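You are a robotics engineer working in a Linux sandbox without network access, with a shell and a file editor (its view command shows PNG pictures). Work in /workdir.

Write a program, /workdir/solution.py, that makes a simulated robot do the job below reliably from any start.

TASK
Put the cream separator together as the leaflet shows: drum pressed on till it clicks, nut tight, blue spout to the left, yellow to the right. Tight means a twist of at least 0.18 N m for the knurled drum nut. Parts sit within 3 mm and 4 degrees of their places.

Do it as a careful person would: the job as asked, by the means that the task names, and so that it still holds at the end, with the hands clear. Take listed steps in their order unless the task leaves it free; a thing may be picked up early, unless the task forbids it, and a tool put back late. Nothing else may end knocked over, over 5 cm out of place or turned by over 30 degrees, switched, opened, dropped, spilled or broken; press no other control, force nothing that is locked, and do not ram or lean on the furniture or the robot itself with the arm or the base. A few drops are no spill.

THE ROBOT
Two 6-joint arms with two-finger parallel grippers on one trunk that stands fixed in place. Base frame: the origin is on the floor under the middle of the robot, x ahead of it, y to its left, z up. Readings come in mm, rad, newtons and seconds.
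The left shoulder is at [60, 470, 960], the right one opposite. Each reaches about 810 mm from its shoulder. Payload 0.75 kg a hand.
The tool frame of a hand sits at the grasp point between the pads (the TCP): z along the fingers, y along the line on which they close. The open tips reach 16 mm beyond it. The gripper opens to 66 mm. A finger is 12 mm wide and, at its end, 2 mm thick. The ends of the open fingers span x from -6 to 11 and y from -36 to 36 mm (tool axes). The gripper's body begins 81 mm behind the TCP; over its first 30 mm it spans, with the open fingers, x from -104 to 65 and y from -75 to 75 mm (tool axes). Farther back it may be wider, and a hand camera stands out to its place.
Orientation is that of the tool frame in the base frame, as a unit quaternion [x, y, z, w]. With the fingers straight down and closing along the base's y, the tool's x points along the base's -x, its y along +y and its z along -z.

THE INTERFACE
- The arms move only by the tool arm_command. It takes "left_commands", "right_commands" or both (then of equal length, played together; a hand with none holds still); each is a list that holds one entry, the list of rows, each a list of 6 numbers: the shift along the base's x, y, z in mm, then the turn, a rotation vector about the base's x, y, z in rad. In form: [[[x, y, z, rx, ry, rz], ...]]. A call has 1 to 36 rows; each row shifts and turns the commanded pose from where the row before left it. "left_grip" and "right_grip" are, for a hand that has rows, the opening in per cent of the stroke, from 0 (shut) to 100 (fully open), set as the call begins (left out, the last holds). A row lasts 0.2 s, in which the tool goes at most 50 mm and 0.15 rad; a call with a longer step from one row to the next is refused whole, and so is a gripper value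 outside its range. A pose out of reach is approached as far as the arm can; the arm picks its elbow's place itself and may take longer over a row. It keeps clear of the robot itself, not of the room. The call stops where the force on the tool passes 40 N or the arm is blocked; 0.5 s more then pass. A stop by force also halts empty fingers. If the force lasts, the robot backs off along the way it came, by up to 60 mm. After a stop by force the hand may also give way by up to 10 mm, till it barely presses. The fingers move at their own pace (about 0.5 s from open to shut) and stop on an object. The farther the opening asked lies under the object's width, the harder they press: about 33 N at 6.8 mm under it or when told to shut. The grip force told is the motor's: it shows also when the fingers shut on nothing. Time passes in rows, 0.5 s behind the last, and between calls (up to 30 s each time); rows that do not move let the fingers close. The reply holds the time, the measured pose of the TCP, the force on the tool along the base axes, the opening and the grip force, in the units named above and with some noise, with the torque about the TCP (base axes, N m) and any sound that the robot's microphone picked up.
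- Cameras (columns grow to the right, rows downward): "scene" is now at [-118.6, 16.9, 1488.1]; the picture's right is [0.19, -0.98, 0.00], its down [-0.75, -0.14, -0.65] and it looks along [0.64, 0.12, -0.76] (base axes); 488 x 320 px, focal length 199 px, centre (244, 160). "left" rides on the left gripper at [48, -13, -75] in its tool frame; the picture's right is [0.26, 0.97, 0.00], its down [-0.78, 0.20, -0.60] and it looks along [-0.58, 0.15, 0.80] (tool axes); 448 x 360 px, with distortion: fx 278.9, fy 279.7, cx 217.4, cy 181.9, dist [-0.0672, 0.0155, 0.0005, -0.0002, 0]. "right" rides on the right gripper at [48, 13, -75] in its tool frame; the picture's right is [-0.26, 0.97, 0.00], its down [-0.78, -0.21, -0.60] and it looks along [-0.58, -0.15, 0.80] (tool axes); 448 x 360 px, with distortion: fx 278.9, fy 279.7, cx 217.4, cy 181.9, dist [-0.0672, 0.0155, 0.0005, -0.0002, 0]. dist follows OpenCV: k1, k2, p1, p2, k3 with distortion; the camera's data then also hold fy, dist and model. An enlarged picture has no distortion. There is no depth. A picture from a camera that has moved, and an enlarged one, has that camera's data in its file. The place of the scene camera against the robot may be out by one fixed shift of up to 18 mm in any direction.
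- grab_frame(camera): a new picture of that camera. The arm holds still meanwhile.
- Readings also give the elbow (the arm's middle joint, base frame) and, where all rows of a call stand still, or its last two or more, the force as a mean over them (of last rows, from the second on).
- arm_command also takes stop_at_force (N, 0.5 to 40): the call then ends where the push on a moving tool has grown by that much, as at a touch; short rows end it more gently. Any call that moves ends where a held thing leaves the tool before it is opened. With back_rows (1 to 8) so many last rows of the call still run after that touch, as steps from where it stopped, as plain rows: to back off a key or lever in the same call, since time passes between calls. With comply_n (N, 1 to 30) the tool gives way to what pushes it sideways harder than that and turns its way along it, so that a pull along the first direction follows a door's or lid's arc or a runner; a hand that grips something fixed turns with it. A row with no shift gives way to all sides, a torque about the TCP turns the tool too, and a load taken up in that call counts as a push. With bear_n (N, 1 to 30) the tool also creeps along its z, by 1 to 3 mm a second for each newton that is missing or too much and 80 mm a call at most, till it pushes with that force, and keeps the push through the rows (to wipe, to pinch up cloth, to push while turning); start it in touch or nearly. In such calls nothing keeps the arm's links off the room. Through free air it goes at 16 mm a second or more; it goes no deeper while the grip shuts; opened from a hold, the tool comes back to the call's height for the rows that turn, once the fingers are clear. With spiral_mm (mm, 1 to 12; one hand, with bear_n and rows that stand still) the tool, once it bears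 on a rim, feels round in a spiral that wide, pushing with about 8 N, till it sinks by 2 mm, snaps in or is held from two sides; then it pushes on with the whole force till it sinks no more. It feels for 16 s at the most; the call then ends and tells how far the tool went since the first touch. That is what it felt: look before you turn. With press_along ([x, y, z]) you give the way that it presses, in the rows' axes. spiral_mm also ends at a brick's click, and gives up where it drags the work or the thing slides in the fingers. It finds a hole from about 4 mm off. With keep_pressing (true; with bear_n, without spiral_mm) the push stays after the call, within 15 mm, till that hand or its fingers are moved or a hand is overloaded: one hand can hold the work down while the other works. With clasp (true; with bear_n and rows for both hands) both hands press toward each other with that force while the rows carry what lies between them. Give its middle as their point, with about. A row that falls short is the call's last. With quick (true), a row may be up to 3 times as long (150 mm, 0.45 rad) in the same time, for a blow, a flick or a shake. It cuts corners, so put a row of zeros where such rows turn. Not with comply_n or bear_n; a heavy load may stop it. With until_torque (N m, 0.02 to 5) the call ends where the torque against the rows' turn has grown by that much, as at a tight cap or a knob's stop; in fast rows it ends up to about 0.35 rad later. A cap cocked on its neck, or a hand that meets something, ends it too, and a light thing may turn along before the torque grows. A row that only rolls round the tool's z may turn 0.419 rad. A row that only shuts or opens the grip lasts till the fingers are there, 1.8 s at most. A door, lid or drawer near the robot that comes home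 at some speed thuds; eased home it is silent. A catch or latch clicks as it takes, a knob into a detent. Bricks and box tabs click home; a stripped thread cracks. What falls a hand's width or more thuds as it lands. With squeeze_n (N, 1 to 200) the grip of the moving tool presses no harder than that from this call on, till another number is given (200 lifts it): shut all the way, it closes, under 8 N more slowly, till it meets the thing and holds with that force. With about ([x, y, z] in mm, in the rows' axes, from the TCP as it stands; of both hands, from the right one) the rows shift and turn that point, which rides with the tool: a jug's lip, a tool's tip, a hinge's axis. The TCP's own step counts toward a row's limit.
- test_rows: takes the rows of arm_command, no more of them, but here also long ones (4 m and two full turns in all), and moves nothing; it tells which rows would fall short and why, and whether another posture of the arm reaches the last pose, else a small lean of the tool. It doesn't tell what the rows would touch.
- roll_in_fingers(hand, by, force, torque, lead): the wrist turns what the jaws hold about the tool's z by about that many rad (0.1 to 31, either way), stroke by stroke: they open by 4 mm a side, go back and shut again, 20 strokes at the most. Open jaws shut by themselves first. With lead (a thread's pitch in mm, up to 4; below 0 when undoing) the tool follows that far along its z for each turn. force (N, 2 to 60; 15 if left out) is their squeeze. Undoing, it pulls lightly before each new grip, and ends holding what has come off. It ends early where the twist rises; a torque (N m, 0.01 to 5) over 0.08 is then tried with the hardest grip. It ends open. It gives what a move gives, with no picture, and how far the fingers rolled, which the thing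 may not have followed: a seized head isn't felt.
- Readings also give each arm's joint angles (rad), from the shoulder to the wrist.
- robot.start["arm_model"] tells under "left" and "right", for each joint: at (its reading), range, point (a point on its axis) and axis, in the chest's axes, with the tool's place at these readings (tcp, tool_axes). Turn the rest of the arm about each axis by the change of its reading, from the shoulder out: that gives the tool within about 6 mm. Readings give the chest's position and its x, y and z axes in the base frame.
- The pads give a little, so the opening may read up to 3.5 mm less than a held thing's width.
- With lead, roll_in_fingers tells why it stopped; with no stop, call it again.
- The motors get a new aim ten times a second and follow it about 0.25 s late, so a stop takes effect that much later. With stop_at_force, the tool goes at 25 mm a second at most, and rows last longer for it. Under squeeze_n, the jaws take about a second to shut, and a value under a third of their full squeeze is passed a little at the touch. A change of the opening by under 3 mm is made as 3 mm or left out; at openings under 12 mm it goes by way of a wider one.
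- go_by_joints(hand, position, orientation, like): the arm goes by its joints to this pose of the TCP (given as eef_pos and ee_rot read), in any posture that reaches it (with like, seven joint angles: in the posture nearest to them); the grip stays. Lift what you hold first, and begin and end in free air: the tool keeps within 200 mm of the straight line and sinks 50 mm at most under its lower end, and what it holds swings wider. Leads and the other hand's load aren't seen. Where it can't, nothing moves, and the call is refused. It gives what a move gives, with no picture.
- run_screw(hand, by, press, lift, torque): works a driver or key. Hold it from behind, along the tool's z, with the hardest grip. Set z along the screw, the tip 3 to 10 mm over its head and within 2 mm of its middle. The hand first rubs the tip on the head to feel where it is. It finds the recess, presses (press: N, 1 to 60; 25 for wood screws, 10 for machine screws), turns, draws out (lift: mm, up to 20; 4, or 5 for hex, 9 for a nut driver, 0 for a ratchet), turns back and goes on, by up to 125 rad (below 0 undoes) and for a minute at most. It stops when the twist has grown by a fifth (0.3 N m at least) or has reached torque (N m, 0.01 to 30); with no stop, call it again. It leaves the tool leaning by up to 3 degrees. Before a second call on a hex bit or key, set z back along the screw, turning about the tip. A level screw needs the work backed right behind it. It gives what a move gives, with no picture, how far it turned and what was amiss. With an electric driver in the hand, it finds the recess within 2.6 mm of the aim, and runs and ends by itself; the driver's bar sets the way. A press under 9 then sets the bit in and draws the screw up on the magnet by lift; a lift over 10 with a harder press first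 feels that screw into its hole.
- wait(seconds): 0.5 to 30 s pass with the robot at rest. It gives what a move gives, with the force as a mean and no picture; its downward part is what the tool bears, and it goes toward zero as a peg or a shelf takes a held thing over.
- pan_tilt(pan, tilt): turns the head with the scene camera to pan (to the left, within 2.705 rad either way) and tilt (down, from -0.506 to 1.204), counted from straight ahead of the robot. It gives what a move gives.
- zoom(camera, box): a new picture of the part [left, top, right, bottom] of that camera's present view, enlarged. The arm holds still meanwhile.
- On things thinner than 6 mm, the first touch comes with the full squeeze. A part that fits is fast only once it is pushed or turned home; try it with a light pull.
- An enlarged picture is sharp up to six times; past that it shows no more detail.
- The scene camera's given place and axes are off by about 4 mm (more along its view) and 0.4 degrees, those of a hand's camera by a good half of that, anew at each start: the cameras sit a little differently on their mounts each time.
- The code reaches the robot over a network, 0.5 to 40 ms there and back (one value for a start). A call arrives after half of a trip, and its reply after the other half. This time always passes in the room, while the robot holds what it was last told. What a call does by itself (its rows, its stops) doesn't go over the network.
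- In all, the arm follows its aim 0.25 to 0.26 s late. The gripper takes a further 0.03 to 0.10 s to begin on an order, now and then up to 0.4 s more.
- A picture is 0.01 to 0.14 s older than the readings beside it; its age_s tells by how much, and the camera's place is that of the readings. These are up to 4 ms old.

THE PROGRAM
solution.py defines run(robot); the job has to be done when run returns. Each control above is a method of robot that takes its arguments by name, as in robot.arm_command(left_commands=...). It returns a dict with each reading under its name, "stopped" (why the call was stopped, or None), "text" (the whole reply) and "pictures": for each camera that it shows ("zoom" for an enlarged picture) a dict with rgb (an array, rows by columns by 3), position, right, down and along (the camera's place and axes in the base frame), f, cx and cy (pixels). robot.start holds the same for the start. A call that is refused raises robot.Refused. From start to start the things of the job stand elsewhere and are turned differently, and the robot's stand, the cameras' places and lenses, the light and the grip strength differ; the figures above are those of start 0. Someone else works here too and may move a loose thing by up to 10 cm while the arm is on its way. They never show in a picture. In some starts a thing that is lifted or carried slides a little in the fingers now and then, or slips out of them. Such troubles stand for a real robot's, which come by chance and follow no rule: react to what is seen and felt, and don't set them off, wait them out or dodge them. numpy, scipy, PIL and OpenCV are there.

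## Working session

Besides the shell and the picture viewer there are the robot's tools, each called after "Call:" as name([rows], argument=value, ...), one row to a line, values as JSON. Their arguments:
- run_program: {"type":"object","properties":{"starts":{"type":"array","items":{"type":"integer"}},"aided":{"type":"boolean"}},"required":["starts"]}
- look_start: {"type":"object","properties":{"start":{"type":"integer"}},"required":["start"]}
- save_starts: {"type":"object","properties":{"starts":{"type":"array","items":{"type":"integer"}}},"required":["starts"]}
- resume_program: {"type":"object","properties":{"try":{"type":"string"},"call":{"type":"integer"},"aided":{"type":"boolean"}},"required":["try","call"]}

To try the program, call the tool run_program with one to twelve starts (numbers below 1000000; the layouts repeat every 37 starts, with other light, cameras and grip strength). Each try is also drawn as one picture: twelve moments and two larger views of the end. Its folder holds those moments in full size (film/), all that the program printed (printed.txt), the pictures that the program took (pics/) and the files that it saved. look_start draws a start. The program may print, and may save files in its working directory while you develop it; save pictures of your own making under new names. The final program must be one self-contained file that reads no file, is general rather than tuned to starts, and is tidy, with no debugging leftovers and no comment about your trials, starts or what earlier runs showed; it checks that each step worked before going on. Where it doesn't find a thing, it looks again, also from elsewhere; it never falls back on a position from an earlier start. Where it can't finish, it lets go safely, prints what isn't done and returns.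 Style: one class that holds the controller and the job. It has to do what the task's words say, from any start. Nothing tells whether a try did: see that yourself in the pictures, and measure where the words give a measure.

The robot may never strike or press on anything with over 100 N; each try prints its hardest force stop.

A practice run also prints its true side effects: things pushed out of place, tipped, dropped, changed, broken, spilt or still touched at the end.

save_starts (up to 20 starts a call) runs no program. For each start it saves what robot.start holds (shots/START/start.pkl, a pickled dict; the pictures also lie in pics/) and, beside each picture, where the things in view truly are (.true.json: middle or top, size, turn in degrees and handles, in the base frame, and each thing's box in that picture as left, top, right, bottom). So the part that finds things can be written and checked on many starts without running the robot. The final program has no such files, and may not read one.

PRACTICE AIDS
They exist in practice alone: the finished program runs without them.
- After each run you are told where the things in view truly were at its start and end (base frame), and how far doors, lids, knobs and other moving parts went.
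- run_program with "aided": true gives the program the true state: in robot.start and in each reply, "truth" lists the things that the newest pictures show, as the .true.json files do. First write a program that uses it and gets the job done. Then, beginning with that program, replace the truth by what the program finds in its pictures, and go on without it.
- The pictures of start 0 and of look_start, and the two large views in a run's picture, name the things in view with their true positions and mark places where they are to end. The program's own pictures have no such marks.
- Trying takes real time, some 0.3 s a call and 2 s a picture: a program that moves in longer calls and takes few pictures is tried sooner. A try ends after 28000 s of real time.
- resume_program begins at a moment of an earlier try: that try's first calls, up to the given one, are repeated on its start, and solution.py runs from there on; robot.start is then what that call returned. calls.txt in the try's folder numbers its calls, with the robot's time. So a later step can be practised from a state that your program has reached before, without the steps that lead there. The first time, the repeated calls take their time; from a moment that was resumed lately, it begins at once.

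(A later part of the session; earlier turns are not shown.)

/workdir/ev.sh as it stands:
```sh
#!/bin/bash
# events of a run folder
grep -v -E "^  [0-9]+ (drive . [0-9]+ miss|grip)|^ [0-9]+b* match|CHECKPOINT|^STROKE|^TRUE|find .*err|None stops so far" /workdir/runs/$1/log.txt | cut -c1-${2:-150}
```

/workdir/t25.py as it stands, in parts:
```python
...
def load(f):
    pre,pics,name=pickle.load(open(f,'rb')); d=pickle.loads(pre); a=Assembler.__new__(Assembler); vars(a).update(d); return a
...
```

```bash
cd /workdir && awk '/^ *(63[0-9]|64[0-9]|65[0-5]|67[0-9]|68[0-9]|69[0-2]) |!6[3-9][0-9]/' runs/047_start181/log.txt | cut -c1-200 | head -90; grep -c "out of reach" runs/04[0-7]*/log.txt | grep -v ":0"
```

```text
  630 drive r 1 miss [0.6 -0.5 1.3|-0.0 -0.3 0.2] F [-4 -3  0] w45.8 
  632 grip r 0 -> 27.1 f32.9
  633 drive r 2 miss [1.0 1.2 3.2|0.2 -0.5 0.6] F [ 2 -1  7] w27.1 {'push': 2, 'learn': False}
  634 drive r 2 miss [2.9 2.6 3.1|0.2 -0.5 0.5] F [4 3 6] w27.6 {'push': 2, 'learn': False}
  635 drive r 2 miss [4.8 3.8 5.1|0.3 -1.3 0.6] F [14  9  6] w25.4 {'push': 2, 'learn': False}
   !636 arm_command None right hand out of reach, approached as far as the arm can: row 1 (row 1: the arm can't take that pose from this posture; short by 0.0 mm and 0.07 rad)
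  636 grip r 46 -> 45.8 f0.1
  637 drive r 7 miss [-7.4 -9.2 -24.0|-0.5 -0.1 -0.0] F [-6 -2  0] w45.8 {'learn': False}
  639 drive r 4 miss [-7.6 -9.9 -25.7|-0.4 -0.1 -0.1] F [-6 -4  0] w45.8 
  640 drive r 4 miss [-7.2 -8.0 -25.6|-0.9 0.0 -0.3] F [-6 -3  0] w45.8 
  641 drive r 4 miss [-7.8 -11.2 -28.7|-0.9 0.6 -0.3] F [-4 -3  0] w45.8 
  642 drive r 5 miss [-6.9 -9.0 -27.3|-1.0 0.4 -0.2] F [-5 -4  0] w45.8 
  643 drive r 4 miss [-7.0 -8.5 -26.5|-1.1 0.2 0.3] F [-5 -4  1] w45.8 
  644 drive r 4 miss [-6.9 -8.0 -26.1|-1.1 0.3 0.1] F [-5 -4  0] w45.8 
 644 SETTLE False
   !646 arm_command stopped in row 1 (right hand): the held thing left the tool; the commanded pose is now the measured one stopped in row 1 (right hand): the held thing left the tool; the commanded p
  646 grip r 0 -> 0.0 f25.2
  647 grip r 46 -> 46.3 f0.1
  648 drive l 1 miss [0.2 0.8 2.7|0.3 -0.0 -0.5] F [-12   9  13] w65.3 {'push': 7.333333333333333, 'learn': False}
  649 drive l 1 miss [0.3 0.7 2.5|0.2 -0.4 -0.4] F [ 3  1 22] w65.3 {'push': 22.0, 'learn': False}
 649 BEAR_DOWN None
  650 drive r 6 miss [-3.2 3.5 -2.2|-0.2 -0.1 0.1] F [-9 -4  0] w46.3 {'learn': False}
  652 drive r 1 miss [-3.1 4.3 -2.4|-0.1 0.0 0.5] F [-10  -4   0] w46.3 
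  653 drive r 1 miss [-1.7 4.1 2.7|-0.0 -0.2 0.4] F [-3 -2 -2] w46.3 
  654 drive r 1 miss [-0.4 1.8 -2.6|-0.0 -0.1 0.1] F [10  6  1] w46.3 
  655 drive r 1 miss [-1.4 1.1 -0.3|-0.1 0.2 0.5] F [-1  0 -2] w46.3 
  670 drive r 2 miss [1.3 1.8 2.5|0.1 -0.3 0.5] F [ 1 -2  9] w27.4 {'push': 2, 'learn': False}
  671 drive r 2 miss [3.6 3.2 2.7|0.6 -0.5 0.3] F [5 2 8] w27.6 {'push': 2, 'learn': False}
  672 drive r 2 miss [5.7 4.2 4.0|0.8 -1.5 0.4] F [13  9  6] w25.9 {'push': 2, 'learn': False}
   !673 arm_command None right hand out of reach, approached as far as the arm can: row 1 (row 1: the arm can't take that pose from this posture; short by 0.0 mm and 0.07 rad)
  673 grip r 46 -> 45.8 f0.0
  674 drive r 7 miss [-8.8 -8.0 -24.4|-0.1 -0.0 -1.1] F [-5 -5  1] w46.1 {'learn': False}
  676 drive r 4 miss [-8.5 -9.0 -25.9|-0.2 0.2 -1.2] F [-5 -5  1] w46.1 
  677 drive r 4 miss [-8.1 -9.3 -26.9|-0.3 0.3 -1.1] F [-5 -5  1] w46.1 
  678 drive r 4 miss [-7.8 -10.4 -29.2|-0.7 0.4 -1.4] F [-5 -5  2] w46.1 
  679 drive r 5 miss [-7.3 -10.3 -29.4|-0.7 0.6 -1.3] F [-4 -5  1] w46.1 
  680 drive r 5 miss [-6.3 -10.1 -30.3|-0.9 0.6 -1.4] F [-4 -6  2] w46.1 
  681 drive r 5 miss [-6.4 -9.6 -29.4|-1.0 0.6 -0.9] F [-5 -6  1] w46.1 
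 681 SETTLE False
   !683 arm_command stopped in row 3 (right hand): the held thing left the tool; the commanded pose is now the measured one stopped in row 3 (right hand): the held thing left the tool; the commanded p
  683 grip r 0 -> 0.0 f22.6
  684 grip r 46 -> 45.6 f0.0
  685 drive l 1 miss [1.1 -0.0 2.7|0.1 -0.3 -0.3] F [ 0  1 10] w66.0 {'push': 7.333333333333333, 'learn': False}
  686 drive l 1 miss [1.2 0.1 2.7|0.3 -0.4 -0.2] F [-2  1 19] w66.0 {'push': 22.0, 'learn': False}
 686 BEAR_DOWN None
  687 drive r 6 miss [-2.1 3.3 -2.2|0.1 0.1 -0.0] F [-8 -4 -1] w45.6 {'learn': False}
  689 drive r 1 miss [-1.4 4.0 -1.8|-0.1 -0.1 0.0] F [-8 -4 -1] w45.6 
  690 drive r 1 miss [-1.3 0.9 -0.4|-0.1 0.2 0.3] F [-3 -2 -2] w45.6 
  691 drive r 1 miss [0.2 0.7 -4.1|-0.2 0.1 -0.1] F [10  5  0] w45.6 
  692 drive r 1 miss [-0.6 1.3 -3.0|0.0 0.1 0.1] F [10  5 -1] w45.6 
runs/047_start181/log.txt:3
```

```bash
cd /workdir && cat src/a_head.py src/d_consts.py src/e_state.py
```

```text
"""Puts the cream separator together, guided by the head camera and both hand cameras.

Lengths are in mm, angles in rad, poses are 4 x 4 matrices. One filter holds everything that is
uncertain (camera errors, arm errors, the poses of the parts) and is fed by matching the outlines
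of the parts' shapes against the edges in the pictures.
"""
import functools
import itertools
from types import SimpleNamespace as Record

import cv2
import numpy as np
from numpy.linalg import inv, norm
from scipy.spatial import ConvexHull, cKDTree
from scipy.spatial.transform import Rotation

PI = np.pi
UP = np.array([0.0, 0.0, 1.0])


# ---------------------------------------------------------------- poses

def frame(shift=(0, 0, 0), turn=(0, 0, 0)):
    pose = np.eye(4)
    pose[:3, :3] = cv2.Rodrigues(np.array(turn, float))[0]
    pose[:3, 3] = shift
    return pose


def twist(step):
    return frame(step[:3], step[3:])


def untwist(pose):
    return np.r_[pose[:3, 3], Rotation.from_matrix(pose[:3, :3]).as_rotvec()]


def about(axis, angle):
    """Turns about a coordinate axis, for one angle or an array of them."""
    i, j = (axis + 1) % 3, (axis + 2) % 3
    pose = np.zeros(np.shape(angle) + (4, 4))
    pose[..., axis, axis] = pose[..., 3, 3] = 1
    pose[..., i, i] = pose[..., j, j] = np.cos(angle)
    pose[..., j, i] = np.sin(angle)
    pose[..., i, j] = -np.sin(angle)
    return pose


def moved(pose, points):
    return points @ pose[:3, :3].T + pose[:3, 3]


def raised(pose, height):
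    return frame(height * UP) @ pose


def unit(vectors):
    return vectors / (norm(vectors, axis=-1, keepdims=True) + 1e-12)


def lean(pose):
    return np.arccos(np.clip(pose[2, 2], -1, 1))


def yaw(pose):
    return np.arctan2(pose[1, 0], pose[0, 0])


def turned_like(pose, other):
    """A pose turned about its own z as far as another one is."""
    return pose @ about(2, yaw(inv(pose) @ other))


def tool_pointing(heading, tilt):
    """The tool turned to a heading and tilted outward from straight down, closing level."""
    return about(2, heading) @ about(1, PI - tilt)


# ---------------------------------------------------------------- the arms

SHOULDERS = {"left": (60, 470, 960), "right": (60, -470, 960)}
OTHER = {"left": "right", "right": "left"}
SIDE = {"left": 1, "right": -1}
UPPER_ARM, FOREARM, WRIST_TO_TCP, ELBOW_BEND = 305.9, 300.0, 199.7, 0.1964
FLANGE = frame((WRIST_TO_TCP, 0, 0), (0, PI / 2, 0))
JOINT_AXES = (2, 1, 1, 0, 1, 2)
JOINT_LOW = np.array([-2.0, -1.5, 0.42, -2.6, 0.2, -2.7])
JOINT_HIGH = np.array([2.0, 1.2, 2.8, 2.6, 2.1, 2.7])
JOINT_GIVE = np.array([2.8, 2.8, 2.8, 12, 10, 10]) / 1000      # rad per N m
JOINT_PLAY = np.array([4.3, 4, 7, 2.5, 2, 4.5]) / 1000         # rad that friction holds back
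STROKE = 66.0
TRUNK_FRONT, TRUNK_TOP = 190.0, 850.0


def link_frames(q):
    """The frames of the six links in the shoulder's axes; the last is the tool's."""
    waist = about(2, q[0])
    upper = waist @ about(1, q[1] + ELBOW_BEND - PI / 2)
    fore = upper @ frame((UPPER_ARM, 0, 0), (0, q[2] - ELBOW_BEND, 0))
    roll = fore @ frame((FOREARM, 0, 0), (q[3], 0, 0))
    pitch = roll @ about(1, q[4])
    return [waist, upper, fore, roll, pitch, pitch @ about(0, q[5]) @ FLANGE]


def joint_angles(tool):
    """Joint angles for tool poses in the shoulder's axes; out of reach gives a straight elbow."""
    wrist = tool[..., :3, 3] - WRIST_TO_TCP * tool[..., :3, 2]
    span = norm(wrist, axis=-1)
    rise = np.arcsin(wrist[..., 2] / span)
    waist = np.arctan2(wrist[..., 1], wrist[..., 0])
    inner, outer = (np.arccos(np.clip((a * a + span ** 2 - b * b) / (2 * a * span), -1, 1))
                    for a, b in ((UPPER_ARM, FOREARM), (FOREARM, UPPER_ARM)))
    rest = about(1, rise - outer) @ about(2, -waist) @ tool @ inv(FLANGE)
    return np.stack([waist, PI / 2 - ELBOW_BEND - rise - inner, inner + outer + ELBOW_BEND,
                     np.arctan2(rest[..., 1, 0], -rest[..., 2, 0]),
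                     np.arccos(np.clip(rest[..., 0, 0], -1, 1)),
                     np.arctan2(rest[..., 0, 1], rest[..., 0, 2])], -1)


def joint_torques(links, point, force, first=6):
    """What a force (N) at a point does to the first so many joints, in N m."""
    axes = np.array([link[:3, k] for link, k in zip(links, JOINT_AXES)])
    arms = point - np.array([link[:3, 3] for link in links])
    return (np.cross(arms, force) * axes).sum(1) * (np.arange(6) < first) / 1000


def weight_torques(links):
    masses = ((0.8, 1, (153, 0, 0)), (0.9, 2, (180, 0, 0)), (0.7, 5, (-8, 0, -115)))
    return sum(joint_torques(links, moved(links[k], np.array(centre)), -9.81 * mass * UP, k + 1)
               for mass, k, centre in masses)


def bearing(hand, pose):
    """The heading from a hand's shoulder to a pose."""
    return np.arctan2(*(pose[:2, 3] - SHOULDERS[hand][:2])[::-1])


def within_range(q, slack=0.0):
    return ((q > JOINT_LOW - slack) & (q < JOINT_HIGH + slack)).all(-1)


def strain(q):
    """How awkward postures are; infinite beyond the joints' ranges."""
    stretch = (q[..., 1] - 1.1) / 0.05, (0.95 - q[..., 2]) / 0.3, (0.56 - q[..., 2]) / 0.06, (0.6 - q[..., 4]) / 0.3
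    cost = (np.maximum(0, stretch) ** 2).sum(0) + 0.5 * q[..., 3] ** 2 + 0.15 * q[..., 5] ** 2
    return np.where(within_range(q), cost, np.inf)


# ---------------------------------------------------------------- the job

# The parts in the leaflet's order, each with the height of its foot over the motor's when it is on.
SEATS = {"drum": 106.5, "cone": 122.0, "cover": 118.0, "nut": 162.0, "blue spout": 112.0, "yellow spout": 138.0,
         "chamber": 164.0, "float": 180.0, "bowl": 200.0, "stopper": 208.2}
GUIDES = {"cone": "drum", "cover": "drum", "nut": "drum", "yellow spout": "blue spout", "chamber": "yellow spout",
          "float": "chamber", "bowl": "chamber", "stopper": "bowl"}     # what centres a part, if not the motor
HEADINGS = {"blue spout": PI, "yellow spout": 0.0, "stopper": PI / 2}
# How far over its seat a part first meets a close fit.
GATES = {"drum": 18, "cone": 24, "cover": 16, "nut": 3, "blue spout": 14, "yellow spout": 7, "chamber": 7,
         "float": 4, "bowl": 6, "stopper": 18}
# Where round parts are held: distance of the place from the axis, its width, the opening for it,
# the height of the fingers' lowest point and of the place's top, and what speaks against it.
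HOLDS = {"drum": [(0, 13.8, 34, 37, 55.7, 0)], "cone": [(0, 21.6, 40, 22.5, 34, 0)],
         "cover": [(0, 34.6, 53, 30.5, 43, 0)], "nut": [(0, 28.8, 46, 2.5, 11, 0)],
         "blue spout": [(58.5, 3, 22, 15, 32, 0)],
         "yellow spout": [(0, 50.2, 65, 13, 22.2, 0), (58.5, 3, 24, 15, 32, 0.5)],
         "chamber": [(58.6, 3, 26, 22, 42.3, 0)],
         "float": [(0, 43.2, 57, 10, 16, 0), (0, 8, 22, 20.2, 23.1, 6)], "bowl": [(90, 3.8, 30, 57, 83.5, 0)]}
WALL_BEARING = ((0, 0.5, 0.8), (-4.5, 2.4, -1.0))      # by the tool's tilt, how far ahead of the TCP a wall is gripped
TIGHT_FITS = {"drum": 2.5, "stopper": 15.0}     # parts that have to be pressed home, from how far over their seats
FLOAT_DROP = 4.0                        # the float falls that far, so that no fingertip jams beside it in its well
THREAD, PITCH = 10.7, 1.75              # how far the nut is screwed down, in all and with each turn
TIGHT = 0.21                            # N m
LIGHT_GRIP, FIRM_GRIP = 8, 200          # limits for the squeeze, N
HOLD_DOWN = 22.0                        # N
RIM_PLACE = (-42, 0, 118.1)             # midway between where the open fingers lie on the motor's rim
LABEL_WIDTH = 1.05                      # the angle that the label spans on the motor
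SQUEEZES = {"cone": 4}                  # N, for parts that give in a hard grip
BY_SIZE = ("bowl", "yellow spout", "blue spout", "chamber", "drum", "cover", "cone", "float", "nut", "stopper")
SPOUTS = ("blue spout", "yellow spout")
WIDE = (*SPOUTS, "chamber", "bowl")
STACK = list(SEATS)[4:]                 # the parts that sit loosely on each other
LYING = [about(0, 1.63), about(0, 1.41) @ about(2, PI / 2)]      # the stopper, its handle flat or on end
TIPPED = {"drum": [1.96], "cone": [1.99], "cover": [1.88], "nut": [PI / 2], "float": [PI / 2]}
PROPPED = (0.25, 0.5)                   # how a part may lean when it has fallen on another one
ASKEW = (0.35, 0.7)                     # and when it has caught on its seat
DIRECT = 11.0                           # the cost up to which a part goes to its seat in one move
FIT = (2.2, 2.0, 2.8, 2.5)              # what a seated part may be off: mm sideways and upward, lean and turn
# How far from the motor's axis a part may be set down, if not 2 mm: some can't be corrected by themselves later.
OFF_AXIS = {"float": 1.4, "bowl": 1.4, "stopper": 3.0}
TURNS = about(2, np.radians(np.arange(0, 360, 10)))
PARKED = {hand: np.array([0.25 * side, -0.55, 1.95, 0, 1.6, 0]) for hand, side in SIDE.items()}
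# Ways out of a narrow place: how far up, and how far back toward the shoulder.
EXITS = ((0, 0), (25, 0), (50, 0), (50, 40), (90, 0), (90, 50), (90, 110), (140, 0), (140, 70), (140, 150), (200, 0),
         (200, 100), (200, 200), (270, 120), (30, 100))
# Where things are looked for: the motor in the base frame, the others from the board's middle.
MOTOR_ZONE = np.array([(380.0, -300), (720, 300)])
PARTS_ZONE = np.array([(-215.0, -530), (310, 530)])
LEAFLET_ZONE = np.array([(220.0, -500), (440, 200)])
MAP_CORNER, MAP_CELL, MAP_SHAPE = np.array([0.0, -900.0]), 2.0, (520, 900)

SCENE_ERROR = (12, 12, 12, 0.008, 0.008, 0.008)
ARM_ERRORS = {"joints": (0.025, 0.025, 0.025, 0.06, 0.06, 0.06), "base": (15, 15, 12, 0.01, 0.01, 0.01),
              "mount": (2.5, 2.5, 2.5, 0.004, 0.004, 0.004), "slack": (0.6, 0.6, 0.6, 0.003, 0.003, 0.003)}
# Log colours against the board's: brightness, red over blue, green over both.
COLOURS = {"motor": (0.32, -0.42, -0.05), "drum": (-0.24, -0.46, -0.06), "cone": (-0.48, -0.55, 0.31),
           "cover": (-0.2, -0.4, -0.06), "nut": (-0.22, 0.41, 0.13), "blue spout": (-0.33, -1.11, -0.07),
           "yellow spout": (-0.24, 0.41, 0.24), "chamber": (0.23, -0.41, -0.04), "float": (0.44, -0.5, -0.07),
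           "bowl": (-0.12, -0.55, -0.07), "stopper": (-0.68, -0.48, -0.06), "leaflet": (0.2, -0.5, -0.06)}
MATCHED, WELL_MATCHED = 0.4, 0.55       # share of an outline that lies on edges
# How far a part may have shifted and turned unseen: at rest, and in the hand (tool axes).
RESTING = (0.5, 0.5, 0.2, 0.004, 0.004, 0.004)
NUDGED = (6.0, 6.0, 2.0, 0.03, 0.03, 0.08)
MISJUDGED = (6.0, 6.0, 6.0, 0.03, 0.03, 0.08)
RELEASED = (1.0, 1.0, 2.5, 0.02, 0.02, 0.0)
GRIPPED = (2.0, 0.4, 2.0, 0.015, 0.04, 0.015)
HELD = (0.3, 0.1, 0.3, 0.003, 0.01, 0.003)
SLIPPED = (4.0, 0.5, 4.0, 0.04, 0.15, 0.04)
SLID = (12.0, 0.5, 12.0, 0.04, 0.3, 0.04)
UNSTEADY = (5.0, 5.0, 4.0, 0.15, 0.15, 0.1)
SCREWED = (0.1, 0.1, 0.6, 0.003, 0.003, 0.0)
SUNK = (0.0, 0.0, 2.0, 0.0, 0.0, 0.0)   # the nut, on its thread
CREPT = (0.3, 0.3, 0.0, 0.0, 0.0, 0.0)  # the motor, on the board
PUSHED = (3.0, 3.0, 0.0, 0.0, 0.0, 0.0)
SHEAR = 0.5                             # a part of the stack, on the one under it


class Stuck(Exception):
    """The job can't go on."""


def round_grips(name):
    for radius, width, opening, floor, top, cost in HOLDS[name]:
        for tilt in np.radians(np.arange(0, 70 if radius else 115, 7.5)):
            pad = moved(tool_pointing(0, tilt), PAD)
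            touching = pad[pad[:, 2] < pad[:, 2].min() + top - floor]
            middle = np.interp(tilt, *WALL_BEARING) if radius else touching[:, 0].mean()
            for side in {radius, -radius}:
                tools = TURNS @ frame((-middle, side, floor - pad[:, 2].min())) @ tool_pointing(0, tilt)
                yield Record(tools=tools, ready=tools, width=width, opening=opening, wall=radius, slewed=False,
                             cost=cost + 1.5 * tilt ** 2)


def stopper_grips():
    """Across the handle, along it, or by the stem. From a slewed hand the stopper turns into the grip."""
    places = [((0, 0, 96), 12, 36 + 0.4 * abs(slew), 0, slew, abs(slew) / 5) for slew in range(-48, 49, 8)]
    places += [((-14, 0, 96), 12, 26 + 0.2 * abs(slew), 0, slew, 3 + abs(slew) / 5) for slew in range(-48, 49, 6)]
    places += [((0, 0, 96), 44, 64, 90 + turn, 0, 0.5 + abs(turn) / 6) for turn in (0, -14, 14)]
    places += [((0, 0, height), 9, 26, turn, 0, 3) for height in (70, 52, 34) for turn in range(0, 180, 15)]
    for (place, width, opening, turn, slew, cost), depth in itertools.product(places, (8, 3.5)):
        for tilt in np.radians(np.arange(0, 100, 5) if place[2] > 90 else np.arange(45, 136, 7.5)):
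            tools, ready = (about(2, np.radians([turn, turn + 180])) @ frame(place) @ tool_pointing(heading, tilt)
                            @ frame((-3.5, 0, depth - 16)) for heading in (0, np.radians(slew)))
            yield Record(tools=tools, ready=ready, width=width, opening=opening, wall=0, slewed=slew != 0,
                         cost=cost + 0.5 * tilt ** 2 + (depth < 8))


def tube_grips(name):
    """Across the end of a spout's tube, to turn it where it sits."""
    body = SHAPES[name][1]
    end = moved(body.place, (body.profile[-1, 1] - 9) * UP)
    for tilt, roll in itertools.product(np.radians(np.arange(20, 80, 10)), np.radians(np.arange(-45, 46, 15))):
        tools = frame(end, (0, roll, 0)) @ tool_pointing(PI / 2, tilt) @ TURNS[::18] @ frame((-3, 0, -4))
        yield Record(tools=tools, ready=tools, width=18.6, opening=38, wall=0, slewed=False,
                     cost=(tilt - 1) ** 2 + 3 * roll ** 2)


@functools.lru_cache(maxsize=None)
def grips_of(name, covered=False):
    """The kinds of grip on a part: tool poses in its axes at several turns, ready to shut and when shut."""
    if covered and name in SPOUTS:
        return list(tube_grips(name))
    return [kind for kind in (stopper_grips() if name == "stopper" else round_grips(name))
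            if kind.wall or not touches("left", kind.tools[0], kind.width + 6, DENSE[name])]


def map_cells(points):
    cells = ((points[:, :2] - MAP_CORNER) / MAP_CELL).astype(int).clip(0, np.subtract(MAP_SHAPE, 1))
    return cells[:, 0], cells[:, 1]


class Assembler:
    """The controller and the job."""

    def __init__(self, robot):
        self.robot = robot
        self.random = np.random.default_rng(0)
        keys = ["scene", *itertools.product(SIDE, ARM_ERRORS), *SHAPES]
        self.slot = {key: slice(6 * i, 6 * i + 6) for i, key in enumerate(keys)}
        self.state = np.zeros(6 * len(keys))
        self.cov = np.diag(np.r_[SCENE_ERROR, np.tile(np.ravel(list(ARM_ERRORS.values())), 2),
                                 np.zeros(6 * len(SHAPES))] ** 2)
        self.anchor = {}        # part -> (frame that its error counts in, its pose in that frame)
        self.held = {}          # part -> hand
        self.seated = []        # parts that ride with the motor
        self.facing = 0.0       # how far the separator's left and right are turned from the robot's
        self.handled = set()    # parts that may have fallen over
        self.move = None        # the move during which a hand grips something
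        self.clicks = 0
        self.read(robot.start)
        self.looked_from = dict(self.q)
        self.plain = {}         # camera -> (a plain picture, the camera's place on what carries it)
        for hand in SIDE:
            pic = picture(hand, robot.start["pictures"][hand])
            self.plain[hand] = pic, inv(self.reading[hand]) @ pic.given
        self.aim = {hand: self.command_for(hand, self.q[hand]) for hand in SIDE}
        self.trim = {hand: np.zeros(6) for hand in SIDE}

    # ------------------------------------------------------------ what is believed

    def read(self, reply):
        self.now = reply
        self.clicks += any(sound in str(reply.get("heard")) for sound in ("snap", "click"))
        self.reading = {hand: frame(reply[hand + "_eef_pos"],
                                    Rotation.from_quat(reply[hand + "_ee_rot"]).as_rotvec()) for hand in SIDE}
        self.q = {hand: joint_angles(inv(frame(SHOULDERS[hand])) @ self.reading[hand]) for hand in SIDE}

    def error(self, key, state=None):
        return (self.state if state is None else state)[self.slot[key]]

    def links(self, hand, q=None, state=None):
        """The true poses of an arm's links at the given joint readings."""
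        base = frame(SHOULDERS[hand]) @ twist(self.error((hand, "base"), state))
        links = [base @ link for link in link_frames(
            (self.q[hand] if q is None else q) + self.error((hand, "joints"), state))]
        return links[:5] + [links[5] @ twist(self.error((hand, "slack"), state))]

    def tool(self, hand, state=None):
        return self.links(hand, state=state)[5]

    def solve(self, hand, tools):
        """The joint readings at which the tool truly has the given poses."""
        base = frame(SHOULDERS[hand]) @ twist(self.error((hand, "base")))
        q = joint_angles(inv(base) @ tools @ inv(twist(self.error((hand, "slack")))))
        q[..., 2] = np.where(q[..., 2] < ELBOW_BEND + 0.1, 0, q[..., 2])
        return q - self.error((hand, "joints"))

    def camera(self, pic, state=None):
        if pic.camera == "scene":
            return pic.given @ twist(self.error("scene", state))
        return (self.tool(pic.camera, state) @ inv(self.reading[pic.camera]) @ pic.given
                @ twist(self.error((pic.camera, "mount"), state)))

    def pose(self, name, state=None):
        pivot, rest = self.anchor[name]
        carrier = (self.tool(self.held[name], state) if name in self.held
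                   else self.pose("motor", state) if name in self.seated else np.eye(4))
        return carrier @ pivot @ twist(self.error(name, state)) @ rest

    def assume(self, name, pose, spread, hand=None):
        """Begins a new belief about a part: resting, or riding with a hand (spread in tool axes)."""
        self.forget(name)
        if hand:
            self.held[name] = hand
            self.anchor[name] = np.eye(4), inv(self.tool(hand)) @ pose
        else:
            pivot = frame(moved(pose, SHAPES[name][0].centre))
            self.anchor[name] = pivot, inv(pivot) @ pose
        self.cov[self.slot[name], self.slot[name]] = np.diag(np.square(spread))

    def count_as_seated(self, name, pose=None):
        pose = inv(self.pose("motor")) @ (self.pose(name) if pose is None else pose)
        if name in WIDE:
            pose = frame((*pose[:2, 3], SEATS[name]), (0, 0, yaw(pose)))
        self.assume(name, pose, RESTING)
        self.seated.append(name)

    def covered(self, name):
        """Whether another part has been set on this one."""
        return any(GUIDES.get(other) == name for other in self.seated)

    def forget(self, name):
        self.seated = [other for other in self.seated if other != name]
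        self.held.pop(name, None)
        self.anchor.pop(name, None)
        self.state[self.slot[name]] = self.cov[self.slot[name]] = self.cov[:, self.slot[name]] = 0

    def arm_bodies(self, hand, q=None, width=None):
        """The bodies of an arm with their poses, the two fingers first."""
        links = self.links(hand, q)
        half = (self.now[hand + "_gripper_width"] if width is None else width) / 2
        fingers = [(FINGER, links[5] @ np.diag([1, side, 1, 1]) @ frame((0, half, 0))) for side in (1, -1)]
        return (fingers + [(body, links[5]) for body in PALM + [CAMERA_CASE[hand]]]
                + [(ARM_LINK, links[1]), (ARM_LINK, links[2])])

    def obstacles(self, pic, state=None):
        """Everything that may hide something from a picture's camera."""
        found = [entry for name in self.anchor if name != "board"
                 for entry in as_obstacles(SHAPES[name], self.pose(name, state))]
        for hand in SIDE:
            shift = np.eye(4) if state is None else self.tool(hand, state) @ inv(self.tool(hand))
            bodies = self.arm_bodies(hand)[:2 if hand == pic.camera else None]
            found += [(body, inv(shift @ pose), 2.5 if body is FINGER else 5.0) for body, pose in bodies]
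        return found
```

```bash
cd /workdir && grep -l "out of reach" runs/*/log.txt; echo; awk '/^ *(7[0-4][0-9]) |!7[0-4][0-9]|^PLAN yel/' runs/047_start149/log.txt | cut -c1-210 | head -70
```

```text
runs/031_start5/log.txt
runs/047_start181/log.txt

PLAN yellow spout right w50 tilt 7->8 final True cost 0.5 0.1s
  701 drive r 1 miss [1.2 0.0 0.2|0.1 -0.1 -0.3] F [ 4  1 -3] w65.2 
  702 drive r 1 miss [0.9 -0.4 0.2|-0.1 -0.0 -0.2] F [ 3  1 -3] w65.2 
  703 drive r 1 miss [0.7 -0.4 0.2|-0.1 -0.0 -0.2] F [ 2  1 -2] w65.2 
  705 grip r 0 -> 48.6 f28.3
  706 drive r 2 miss [0.1 0.6 -1.2|0.2 0.6 -0.1] F [ 0  0 -5] w48.6 
  708 drive r 15 miss [-3.5 1.9 -2.0|0.3 0.0 0.7] F [9 8 1] w48.2 
  709 drive l 3 miss [-0.1 2.6 3.2|-0.2 -0.4 0.3] F [-7  5 -1] w65.9 
  710 drive r 1 miss [-2.7 -0.6 -0.4|-0.2 0.0 0.3] F [-8 -6 -3] w48.2 
  711 drive r 1 miss [-3.1 -0.6 -0.8|-0.2 0.2 0.3] F [-6 -6 -2] w48.2 
  712 drive r 1 miss [-2.2 -1.7 -1.5|-0.2 0.3 0.0] F [-7 -6 -3] w48.2 
  713 drive r 1 miss [-1.8 -1.0 -4.2|-0.3 0.5 0.0] F [-9 -6 -3] w48.2 
  714 drive r 1 miss [-1.4 -0.7 -5.1|-0.3 0.5 0.0] F [-5 -3 -1] w48.2 
  715 drive r 1 miss [-2.5 -1.5 -4.1|-0.6 0.8 0.0] F [-5 -5 -2] w48.2 
  721 drive r 2 miss [-3.2 -1.4 -3.5|-0.1 0.7 0.2] F [-3 -1  0] w48.2 
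  722 drive r 1 miss [-2.6 -2.7 -5.8|-0.4 0.7 0.2] F [ 0 -1  0] w48.2 
  723 drive r 2 miss [-4.9 -2.3 -8.4|-0.9 1.0 0.2] F [-8 -6 -3] w48.2 
  724 drive r 2 miss [-3.7 -3.5 -10.2|-1.0 1.3 -0.1] F [-8 -5 -2] w48.2 
  725 drive r 2 miss [-2.6 -1.9 -10.7|-0.9 1.1 0.0] F [3 2 1] w48.2 
  726 drive r 2 miss [-4.0 -3.0 -11.6|-1.1 1.4 0.0] F [ 1  1 -3] w48.2 
 726 SETTLE False
  732 drive r 2 miss [-3.4 -1.5 -10.2|-0.8 1.3 -0.0] F [3 2 1] w48.2 
  733 drive r 2 miss [-2.3 -2.9 -6.3|-0.9 1.0 -0.1] F [ 6  5 -1] w48.2 
  734 drive r 2 miss [-2.6 -1.9 -4.5|-0.5 0.8 -0.0] F [-2 -3 -2] w48.2 
  735 drive r 1 miss [-2.6 -2.3 -8.7|-1.0 1.1 -0.1] F [-7 -6 -3] w48.2 
  736 drive r 2 miss [-2.0 -1.8 -6.9|-0.5 0.7 -0.1] F [7 5 0] w48.2 
  737 drive r 2 miss [-3.0 -2.8 -7.9|-1.0 1.1 -0.1] F [-3 -2  0] w48.2 
 737 SETTLE False
  743 drive r 2 miss [-3.5 -2.7 -11.0|-0.9 1.2 0.1] F [-1 -1 -1] w48.2 
  744 drive r 2 miss [-4.2 -2.6 -11.6|-1.2 1.7 0.1] F [-8 -6 -3] w48.2 
  745 drive r 2 miss [-2.9 -2.7 -7.1|-0.8 1.0 -0.0] F [-2  0 -4] w48.2 
  746 drive r 2 miss [-3.4 -2.9 -9.2|-1.1 1.4 0.1] F [-4 -3 -2] w48.2 
  747 drive r 2 miss [-1.5 -1.5 -5.7|-0.6 0.7 0.1] F [6 5 0] w48.2 
  748 drive r 1 miss [-2.8 -2.3 -6.3|-0.8 0.9 0.1] F [-2 -1 -3] w48.2 
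 748 SETTLE False
PLAN yellow spout right w50 tilt 8->8 final True cost 0.8 0.1s
```

```bash
cd /workdir && ./ev.sh 047_start173 200 | tail -75;  awk '/^ *(100[0-9]|10[1-5][0-9]) |!10[0-5][0-9]/' runs/047_start173/log.txt | cut -c1-210 | head -70
```

```text
PLAN bowl right w4 tilt 15->15 final True cost 0.1 0.1s
TRANSFER bowl True [1.33 0.11 0.13 0.  ]
PLAN bowl right w4 tilt 15->15 final True cost 0.1 0.1s
TRANSFER bowl True [0.46 0.1  0.13 0.  ]
PLAN stopper right w44 tilt 42->45 final True cost 1.9 0.6s
 1017 SETTLE False
 1017 APPROACH False
TRANSFER stopper False [165.89 199.84  90.37   0.  ]
PLAN stopper right w44 tilt 35->55 final True cost 3.9 0.6s
 1036 SETTLE False
 1036 APPROACH False
TRANSFER stopper False [167.02 200.39  89.9    0.  ]
PLAN stopper right w44 tilt 35->55 final True cost 3.7 1.3s
  route right False 2.7s
 1058 TRAVEL False
  route right False 3.3s
 1058 TRAVEL False
 1058 BRING False
 1061 PUT_BACK None
TRANSFER stopper False 
PLAN stopper right w44 tilt 34->55 final True cost 5.5 0.5s
  route right False 2.3s
 1085 TRAVEL False
  route right False 2.3s
 1085 TRAVEL False
 1085 BRING False
 1088 PUT_BACK None
TRANSFER stopper False 
PLAN stopper right w44 tilt 43->45 final True cost 4.9 0.5s
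  route right False 1.2s
 1111 TRAVEL False
  route right False 1.0s
 1111 TRAVEL False
 1111 BRING False
 1114 PUT_BACK None
TRANSFER stopper False 
PLAN stopper right w44 tilt 39->50 final True cost 2.9 0.5s
  route right False 0.8s
 1141 TRAVEL False
  route right False 0.8s
 1141 TRAVEL False
 1141 BRING False
 1144 PUT_BACK None
TRANSFER stopper False 
PLAN stopper right w44 tilt 29->60 final True cost 4.1 0.5s
 1169 SETTLE False
 1169 APPROACH False
TRANSFER stopper False [151.46 199.88  91.39   0.  ]
PLAN stopper None
 1185 find stopper 0.0 2s  
 1188 find stopper 0.0 2s  
 1191 find stopper 0.0 2s  
 1194 find stopper 0.0 2s  
 1197 find stopper 0.0 2s  
PLAN stopper left w44 tilt 10->3 final False cost 16.4 3.5s
TRANSFER stopper True 
PLAN stopper right w44 tilt 23->70 final True cost 10.2 0.5s
 1301 PRESS True
TRANSFER stopper True [0.95 0.2  0.73 0.  ]
INSPECT ['stopper']
EST blu[ 0.1 -0.1]179.9 yel[ 0.8 -0.2]0.1 cha[1.1 0.2] flo[1.6 1.1] bow[0.7 1. ] sto[1.6 1.5]88.4
TRU blu[0. 1.]180/886 yel[1. 0.]0/912 cha[1. 0.]-120/943 flo[1. 1.]113/949 bow[0. 1.]-108/1000 sto[0. 1.]88/1018 motor [516.0, -126.0] -90.0
PLAN stopper right w44 tilt 35->35 final True cost 1.1 0.4s
 1358 PRESS True
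TRANSFER stopper True [1.01 0.17 0.73 0.  ]
INSPECT ['stopper']
EST blu[-0.  -0.2]179.8 yel[0.9 0. ]0.2 cha[1.5 0.5] flo[2.1 1.5] bow[1.3 1.3] sto[2.2 1.9]90.4
TRU blu[0. 1.]180/886 yel[1. 0.]0/912 cha[1. 1.]-119/943 flo[1. 1.]114/949 bow[1. 1.]-107/1000 sto[0. 2.]90/1018 motor [516.0, -126.0] -90.0
PLAN stopper right w44 tilt 30->30 final True cost 1.4 0.6s
 1418 PRESS True
TRANSFER stopper True [0.71 0.07 0.18 0.  ]
INSPECT []
EST blu[-0.1 -0.1]179.8 yel[1.  0.1]0.3 cha[0.9 0.4] flo[1.2 1.2] bow[0.2 0.8] sto[0.3 1.5]89.7
TRU blu[0. 1.]180/886 yel[1. 0.]0/912 cha[0. 1.]-119/943 flo[0. 1.]113/949 bow[0. 1.]-108/1000 sto[0. 1.]89/1018 motor [516.0, -126.0] -90.0
END calls 1451 real 3372s sim 1594s cpu 253s {'zoom': (545, 230), 'wait': (26, 54), 'pan_tilt': (1, 1), 'grab_frame': (119, 51), 'arm_command': (760, 2689)}
  1003 drive l 3 miss [-0.7 -1.7 -3.2|-0.1 -0.2 -0.1] F [ 2 -1  2] w66.0 
  1004 grip r 64 -> 63.8 f0.0
  1006 drive r 45 miss [-4.5 0.4 0.8|0.3 -0.5 0.0] F [-4 -8  2] w63.8 
 1007 match stopper q0.97/0.54 R:sto97/32,sto54/88 (20.6 165.9 7.5 tilt -85.6 3.6 yaw -93.6) err[-1.3  1.1  0.8] tt93
  1008 drive r 6 miss [-3.3 1.4 -0.6|-0.1 -0.3 -0.0] F [-3 -8  3] w63.8 
 1009 match stopper q0.99/0.81 R:sto99/33,sto81/94 (22.7 164.8 7.9 tilt -86.1 3.9 yaw -93.9) err[ 0.7  0.4 -1.2] tt93
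  1010 drive r 3 miss [-1.1 3.9 4.3|0.3 -0.7 0.3] F [-4 -8  5] w63.8 
 1011 match stopper q0.98/0.80 R:sto98/35,sto80/100 (24.5 163.3 8.4 tilt -86.0 4.0 yaw -94.0) err[ 2.6 -1.1 -1. ] tt93
  1012 drive r 2 miss [2.2 1.8 4.0|-0.0 -1.1 0.7] F [0 2 6] w63.8 
  1013 drive r 1 miss [2.0 0.6 3.9|-0.2 -0.9 0.5] F [-3 -6  6] w63.8 
  1014 drive r 1 miss [1.3 1.2 4.0|0.1 -0.7 0.3] F [-3 -4  7] w63.8 
  1015 drive r 1 miss [1.3 1.5 4.0|0.2 -0.7 0.3] F [ 0 -1  6] w63.8 
  1016 drive r 1 miss [1.5 0.7 3.8|-0.0 -0.7 0.2] F [4 7 7] w63.8 
  1017 drive r 1 miss [1.5 1.0 3.8|0.1 -0.7 0.3] F [-2 -1 10] w63.8 
 1017 SETTLE False
 1017 APPROACH False
  1025 drive r 6 miss [-2.1 -1.7 -7.7|0.0 0.9 -0.4] F [ 5 10 -3] w63.8 
 1026 match stopper q0.96/0.74 R:sto96/27,sto74/78 (23.0 164.4 8.3 tilt -86.0 3.9 yaw -93.9) err[ 1.   0.  -1.1] tt93
  1027 drive r 4 miss [-5.8 -1.8 -5.6|-0.0 0.9 -0.6] F [-5 -7  2] w63.8 
 1028 match stopper q0.96/0.73 R:sto96/21,sto73/70 (23.4 164.7 8.1 tilt -86.1 3.9 yaw -93.8) err[ 1.5  0.2 -1. ] tt93
  1029 drive r 3 miss [-8.7 6.7 1.6|0.3 0.4 0.6] F [-5 -8  4] w63.8 
 1030 match stopper q0.95/0.73 R:sto95/21,sto73/78 (23.7 164.5 7.8 tilt -86.1 3.9 yaw -93.9) err[ 1.7  0.1 -1.1] tt93
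  1031 drive r 2 miss [-6.5 7.0 0.9|0.5 -0.1 1.1] F [1 7 5] w64.0 
  1032 drive r 2 miss [-6.2 6.6 1.0|0.3 -0.1 0.9] F [-1  5  5] w63.6 
  1033 drive r 2 miss [-3.2 2.1 1.3|0.3 0.2 0.2] F [ 2  6 -1] w63.8 
  1034 drive r 1 miss [5.1 -2.6 1.3|0.3 -0.0 -0.7] F [-6 -8  6] w63.8 
  1035 drive r 1 miss [5.2 -2.7 1.2|0.2 -0.1 -0.7] F [2 2 2] w63.8 
  1036 drive r 1 miss [5.0 -2.6 1.1|-0.1 -0.1 -0.2] F [6 8 0] w63.8 
 1036 SETTLE False
 1036 APPROACH False
  1044 drive r 6 miss [0.8 -2.0 -7.2|-0.6 0.7 -0.2] F [ 6 10 -2] w63.8 
 1045 match stopper q0.98/0.76 R:sto98/27,sto76/78 (23.4 164.5 7.7 tilt -86.1 3.9 yaw -93.9) err[ 1.4 -0.  -1.1] tt93
  1046 drive r 4 miss [1.1 -4.0 -5.1|-0.8 0.3 -0.2] F [-4 -9  2] w63.8 
 1047 match stopper q0.96/0.71 R:sto96/28,sto71/70 (23.3 165.1 7.5 tilt -86.3 3.7 yaw -93.7) err[ 1.3  0.5 -1.2] tt93
  1048 drive r 2 miss [-1.7 0.2 1.0|-0.0 -0.1 0.0] F [-6 -8  5] w64.0 
 1049 match stopper q0.96/0.67 R:sto96/29,sto67/78 (23.4 165.4 7.4 tilt -86.3 3.7 yaw -93.7) err[ 1.4  0.7 -1.2] tt93
  1050 drive r 1 miss [-0.8 1.2 1.3|0.1 -0.2 0.2] F [-4 -5  6] w64.0 
  1051 drive r 1 miss [0.2 2.2 1.3|0.5 -0.4 0.3] F [0 3 5] w64.0 
  1052 drive r 1 miss [-0.2 1.2 1.4|0.1 -0.2 0.2] F [-4 -6  5] w63.7 
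  1053 drive r 1 miss [-0.1 1.3 1.2|0.2 -0.2 0.2] F [2 7 7] w63.8 
  1054 drive r 1 miss [-0.2 1.2 1.2|0.2 -0.2 0.3] F [-2  0  6] w63.8 
  1056 grip r 0 -> 43.1 f32.9
  1057 drive r 4 miss [-3.0 -5.1 -11.1|-1.0 1.0 -0.4] F [ 1  5 -3] w43.1 
 1058 match stopper q0.99/0.82 R:sto99/30,sto82/50 (20.4 158.5 26.6 tilt -85.6 4.4 yaw -94.4) err[1.4 0.5 0.7] tt92
 1058 TRAVEL False
 1058 TRAVEL False
 1058 BRING False
  1059 drive r 9 miss [1.5 -4.3 -3.2|-0.2 0.6 -0.6] F [1 1 2] w43.1 
```

```bash
cd /workdir && cat > t60.py <<'E'
import pickle,sys,numpy as np
np.set_printoptions(precision=3,suppress=True,linewidth=220)
from sep import *
run,a,b=sys.argv[1],int(sys.argv[2]),int(sys.argv[3])
R=pickle.load(open(f'runs/{run}/rec.pkl','rb'))
for n,k,kw,r in R:
    if a<=n<=b and k=='arm_command':
        h='right' if 'right_commands' in kw else 'left'
        rows=np.array(kw[h+'_commands'][0])
        extra=[l for l in r['text'].split('\n') if not l.startswith(('t:','left_','right_','chest','head','stops so'))]
        print(n,h[0],len(rows),'sum',rows.sum(0),'pos',r[h+'_eef_pos'],'q',np.array(r[h+'_joint angles']),extra)
E
python t60.py 047_start149 706 760
```

```text
706 r 3 sum [ 4.603  0.799 18.392  0.002 -0.017  0.007] pos [373.6, -420.7, 802.5] q [ 0.171  0.183  0.     2.337 -0.051  0.471  0.384] ["right joints allow a turn about the tool's z of: [2.618, -3.316]"]
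708 r 19 sum [125.555 299.965 187.602   0.023  -0.001   0.698] pos [510.7, -120.5, 976.0] q [0.651 0.707 0.    0.784 0.024 1.494 0.122] ["right joints allow a turn about the tool's z of: [2.793, -3.142]"]
709 l 22 sum [ 235.235 -453.99   -83.248   -0.433   -0.471   -1.914] pos [503.3, 75.5, 1008.9] q [ 0.543  0.627  0.     0.955  0.607  1.262 -1.26 ] ["left joints allow a turn about the tool's z of: [1.745, -4.189]"]
710 r 2 sum [  6.09   -4.234 -10.906  -0.015   0.012  -0.02 ] pos [511.5, -123.0, 977.5] q [0.649 0.71  0.    0.773 0.017 1.508 0.127] ["right joints allow a turn about the tool's z of: [2.793, -3.142]"]
711 r 2 sum [-0.201  0.425 -0.945  0.002  0.005  0.001] pos [511.1, -123.0, 977.1] q [0.649 0.712 0.    0.771 0.019 1.51  0.127] ["right joints allow a turn about the tool's z of: [2.793, -3.142]"]
712 r 2 sum [ 0.698 -0.348 -0.682 -0.001  0.    -0.002] pos [512.0, -124.1, 976.4] q [0.646 0.712 0.    0.771 0.019 1.51  0.127] ["right joints allow a turn about the tool's z of: [2.793, -3.142]"]
713 r 2 sum [-1.374  2.076 -0.821 -0.002  0.001  0.006] pos [512.4, -123.4, 973.7] q [0.646 0.721 0.    0.766 0.021 1.513 0.127] ["right joints allow a turn about the tool's z of: [2.793, -3.142]"]
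714 r 2 sum [ 0.316 -1.001 -0.606 -0.002  0.002 -0.001] pos [512.8, -123.1, 972.8] q [0.646 0.721 0.    0.768 0.021 1.51  0.127] ["right joints allow a turn about the tool's z of: [2.793, -3.142]"]
715 r 2 sum [-0.419 -0.44   3.088  0.002 -0.003 -0.   ] pos [511.7, -123.9, 973.7] q [0.646 0.721 0.    0.764 0.023 1.52  0.127] ["right joints allow a turn about the tool's z of: [2.793, -3.142]"]
721 r 2 sum [ 1.548  0.059 -3.773 -0.021  0.031  0.04 ] pos [511.8, -122.7, 973.5] q [0.644 0.761 0.    0.689 0.031 1.581 0.089] ["right joints allow a turn about the tool's z of: [2.967, -3.142]"]
722 r 2 sum [-2.364  2.051 -2.199 -0.009  0.003 -0.002] pos [512.4, -123.9, 971.2] q [0.644 0.766 0.    0.688 0.026 1.585 0.089] ["right joints allow a turn about the tool's z of: [2.967, -3.142]"]
723 r 2 sum [-1.141  0.437 -2.097 -0.004  0.006 -0.001] pos [510.1, -123.5, 968.5] q [0.648 0.766 0.    0.695 0.023 1.587 0.091] ["right joints allow a turn about the tool's z of: [2.967, -3.142]"]
724 r 2 sum [ 2.684 -3.984 -1.961 -0.001  0.006 -0.005] pos [511.3, -124.7, 966.7] q [0.644 0.777 0.    0.681 0.026 1.597 0.094] ["right joints allow a turn about the tool's z of: [2.967, -3.142]"]
725 r 2 sum [-2.854  3.732 -0.011 -0.002 -0.001  0.01 ] pos [512.4, -123.1, 966.2] q [0.646 0.778 0.    0.679 0.024 1.59  0.094] ["right joints allow a turn about the tool's z of: [2.967, -3.142]"]
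726 r 2 sum [ 1.612 -3.36  15.312  0.017 -0.02  -0.007] pos [511.0, -124.2, 965.3] q [0.646 0.778 0.    0.684 0.024 1.593 0.094] ["right joints allow a turn about the tool's z of: [2.967, -3.142]"]
732 r 3 sum [  0.914  -0.446 -14.761  -0.015   0.028   0.001] pos [511.6, -122.9, 966.7] q [0.644 0.789 0.    0.66  0.03  1.609 0.093] ["right joints allow a turn about the tool's z of: [2.967, -3.142]"]
733 r 2 sum [-0.309 -0.704 15.387  0.012 -0.025  0.   ] pos [512.7, -124.4, 970.6] q [0.644 0.789 0.    0.648 0.026 1.618 0.093] ["right joints allow a turn about the tool's z of: [2.967, -3.142]"]
734 r 2 sum [-1.863  3.976  0.45   0.008 -0.001  0.005] pos [512.4, -123.4, 972.5] q [0.644 0.784 0.    0.651 0.03  1.613 0.093] ["right joints allow a turn about the tool's z of: [2.967, -3.142]"]
735 r 2 sum [  1.302  -0.748 -15.187  -0.019   0.02   -0.001] pos [512.4, -123.8, 968.2] q [0.644 0.789 0.    0.656 0.028 1.611 0.093] ["right joints allow a turn about the tool's z of: [2.967, -3.142]"]
736 r 2 sum [-0.21  -1.38  15.2    0.018 -0.018 -0.002] pos [513.0, -123.3, 970.1] q [0.644 0.78  0.    0.667 0.03  1.599 0.093] ["right joints allow a turn about the tool's z of: [2.967, -3.142]"]
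737 r 2 sum [ -0.967   1.51  -15.416  -0.02    0.022   0.005] pos [512.0, -124.3, 969.0] q [0.644 0.782 0.    0.667 0.028 1.606 0.093] ["right joints allow a turn about the tool's z of: [2.967, -3.142]"]
743 r 2 sum [ 0.495 -0.399 -0.158  0.002  0.004  0.   ] pos [511.6, -123.9, 965.9] q [0.644 0.787 0.    0.665 0.03  1.606 0.087] ["right joints allow a turn about the tool's z of: [2.967, -3.142]"]
744 r 2 sum [-0.004  0.037 -0.662 -0.003 -0.    -0.005] pos [510.9, -123.8, 965.2] q [0.644 0.794 0.    0.654 0.033 1.62  0.087] ["right joints allow a turn about the tool's z of: [2.967, -3.142]"]
745 r 3 sum [ 0.935 -0.78  15.983  0.018 -0.028 -0.001] pos [512.2, -123.9, 969.8] q [0.644 0.785 0.    0.656 0.028 1.613 0.087] ["right joints allow a turn about the tool's z of: [2.967, -3.142]"]
746 r 2 sum [ -0.97    1.282 -15.169  -0.016   0.026   0.004] pos [511.7, -124.1, 967.6] q [0.644 0.791 0.    0.653 0.03  1.616 0.087] ["right joints allow a turn about the tool's z of: [2.967, -3.142]"]
747 r 2 sum [-0.049  0.273 15.501  0.018 -0.025 -0.003] pos [513.6, -122.8, 971.2] q [0.644 0.791 0.    0.642 0.028 1.613 0.087] ["right joints allow a turn about the tool's z of: [2.967, -3.142]"]
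748 r 2 sum [-0.044 -0.508  0.464  0.001  0.001 -0.001] pos [512.3, -123.6, 970.6] q [0.644 0.787 0.    0.653 0.028 1.613 0.087] ["right joints allow a turn about the tool's z of: [2.967, -3.142]"]
754 r 5 sum [  0.927  -0.787 -40.573  -0.005   0.013  -0.009] pos [511.7, -122.6, 933.9] q [0.644 0.771 0.    0.803 0.033 1.478 0.089] ["right joints allow a turn about the tool's z of: [2.967, -3.142]"]
755 r 2 sum [ 3.343 -0.48   5.136  0.005 -0.014 -0.002] pos [512.5, -123.2, 935.5] q [0.644 0.77  0.    0.799 0.028 1.48  0.089] ["right joints allow a turn about the tool's z of: [2.967, -3.142]"]
756 r 2 sum [ -1.252   0.747 -10.721  -0.009   0.019   0.001] pos [512.1, -123.4, 934.9] q [0.644 0.77  0.    0.801 0.03  1.48  0.089] ["right joints allow a turn about the tool's z of: [2.967, -3.142]"]
757 r 2 sum [ 0.084  0.892 10.895  0.012 -0.018  0.   ] pos [513.6, -122.1, 935.5] q [0.644 0.77  0.    0.801 0.033 1.47  0.091] ["right joints allow a turn about the tool's z of: [2.967, -3.142]"]
758 r 2 sum [-1.515  0.305  0.102 -0.005  0.002  0.007] pos [511.9, -123.3, 938.3] q [0.644 0.766 0.    0.798 0.031 1.484 0.091] ["right joints allow a turn about the tool's z of: [2.967, -3.142]"]
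759 r 2 sum [  1.78   -0.509 -14.955  -0.011   0.017  -0.001] pos [512.5, -122.4, 935.1] q [0.644 0.77  0.    0.801 0.033 1.477 0.091] ["right joints allow a turn about the tool's z of: [2.967, -3.142]"]
```

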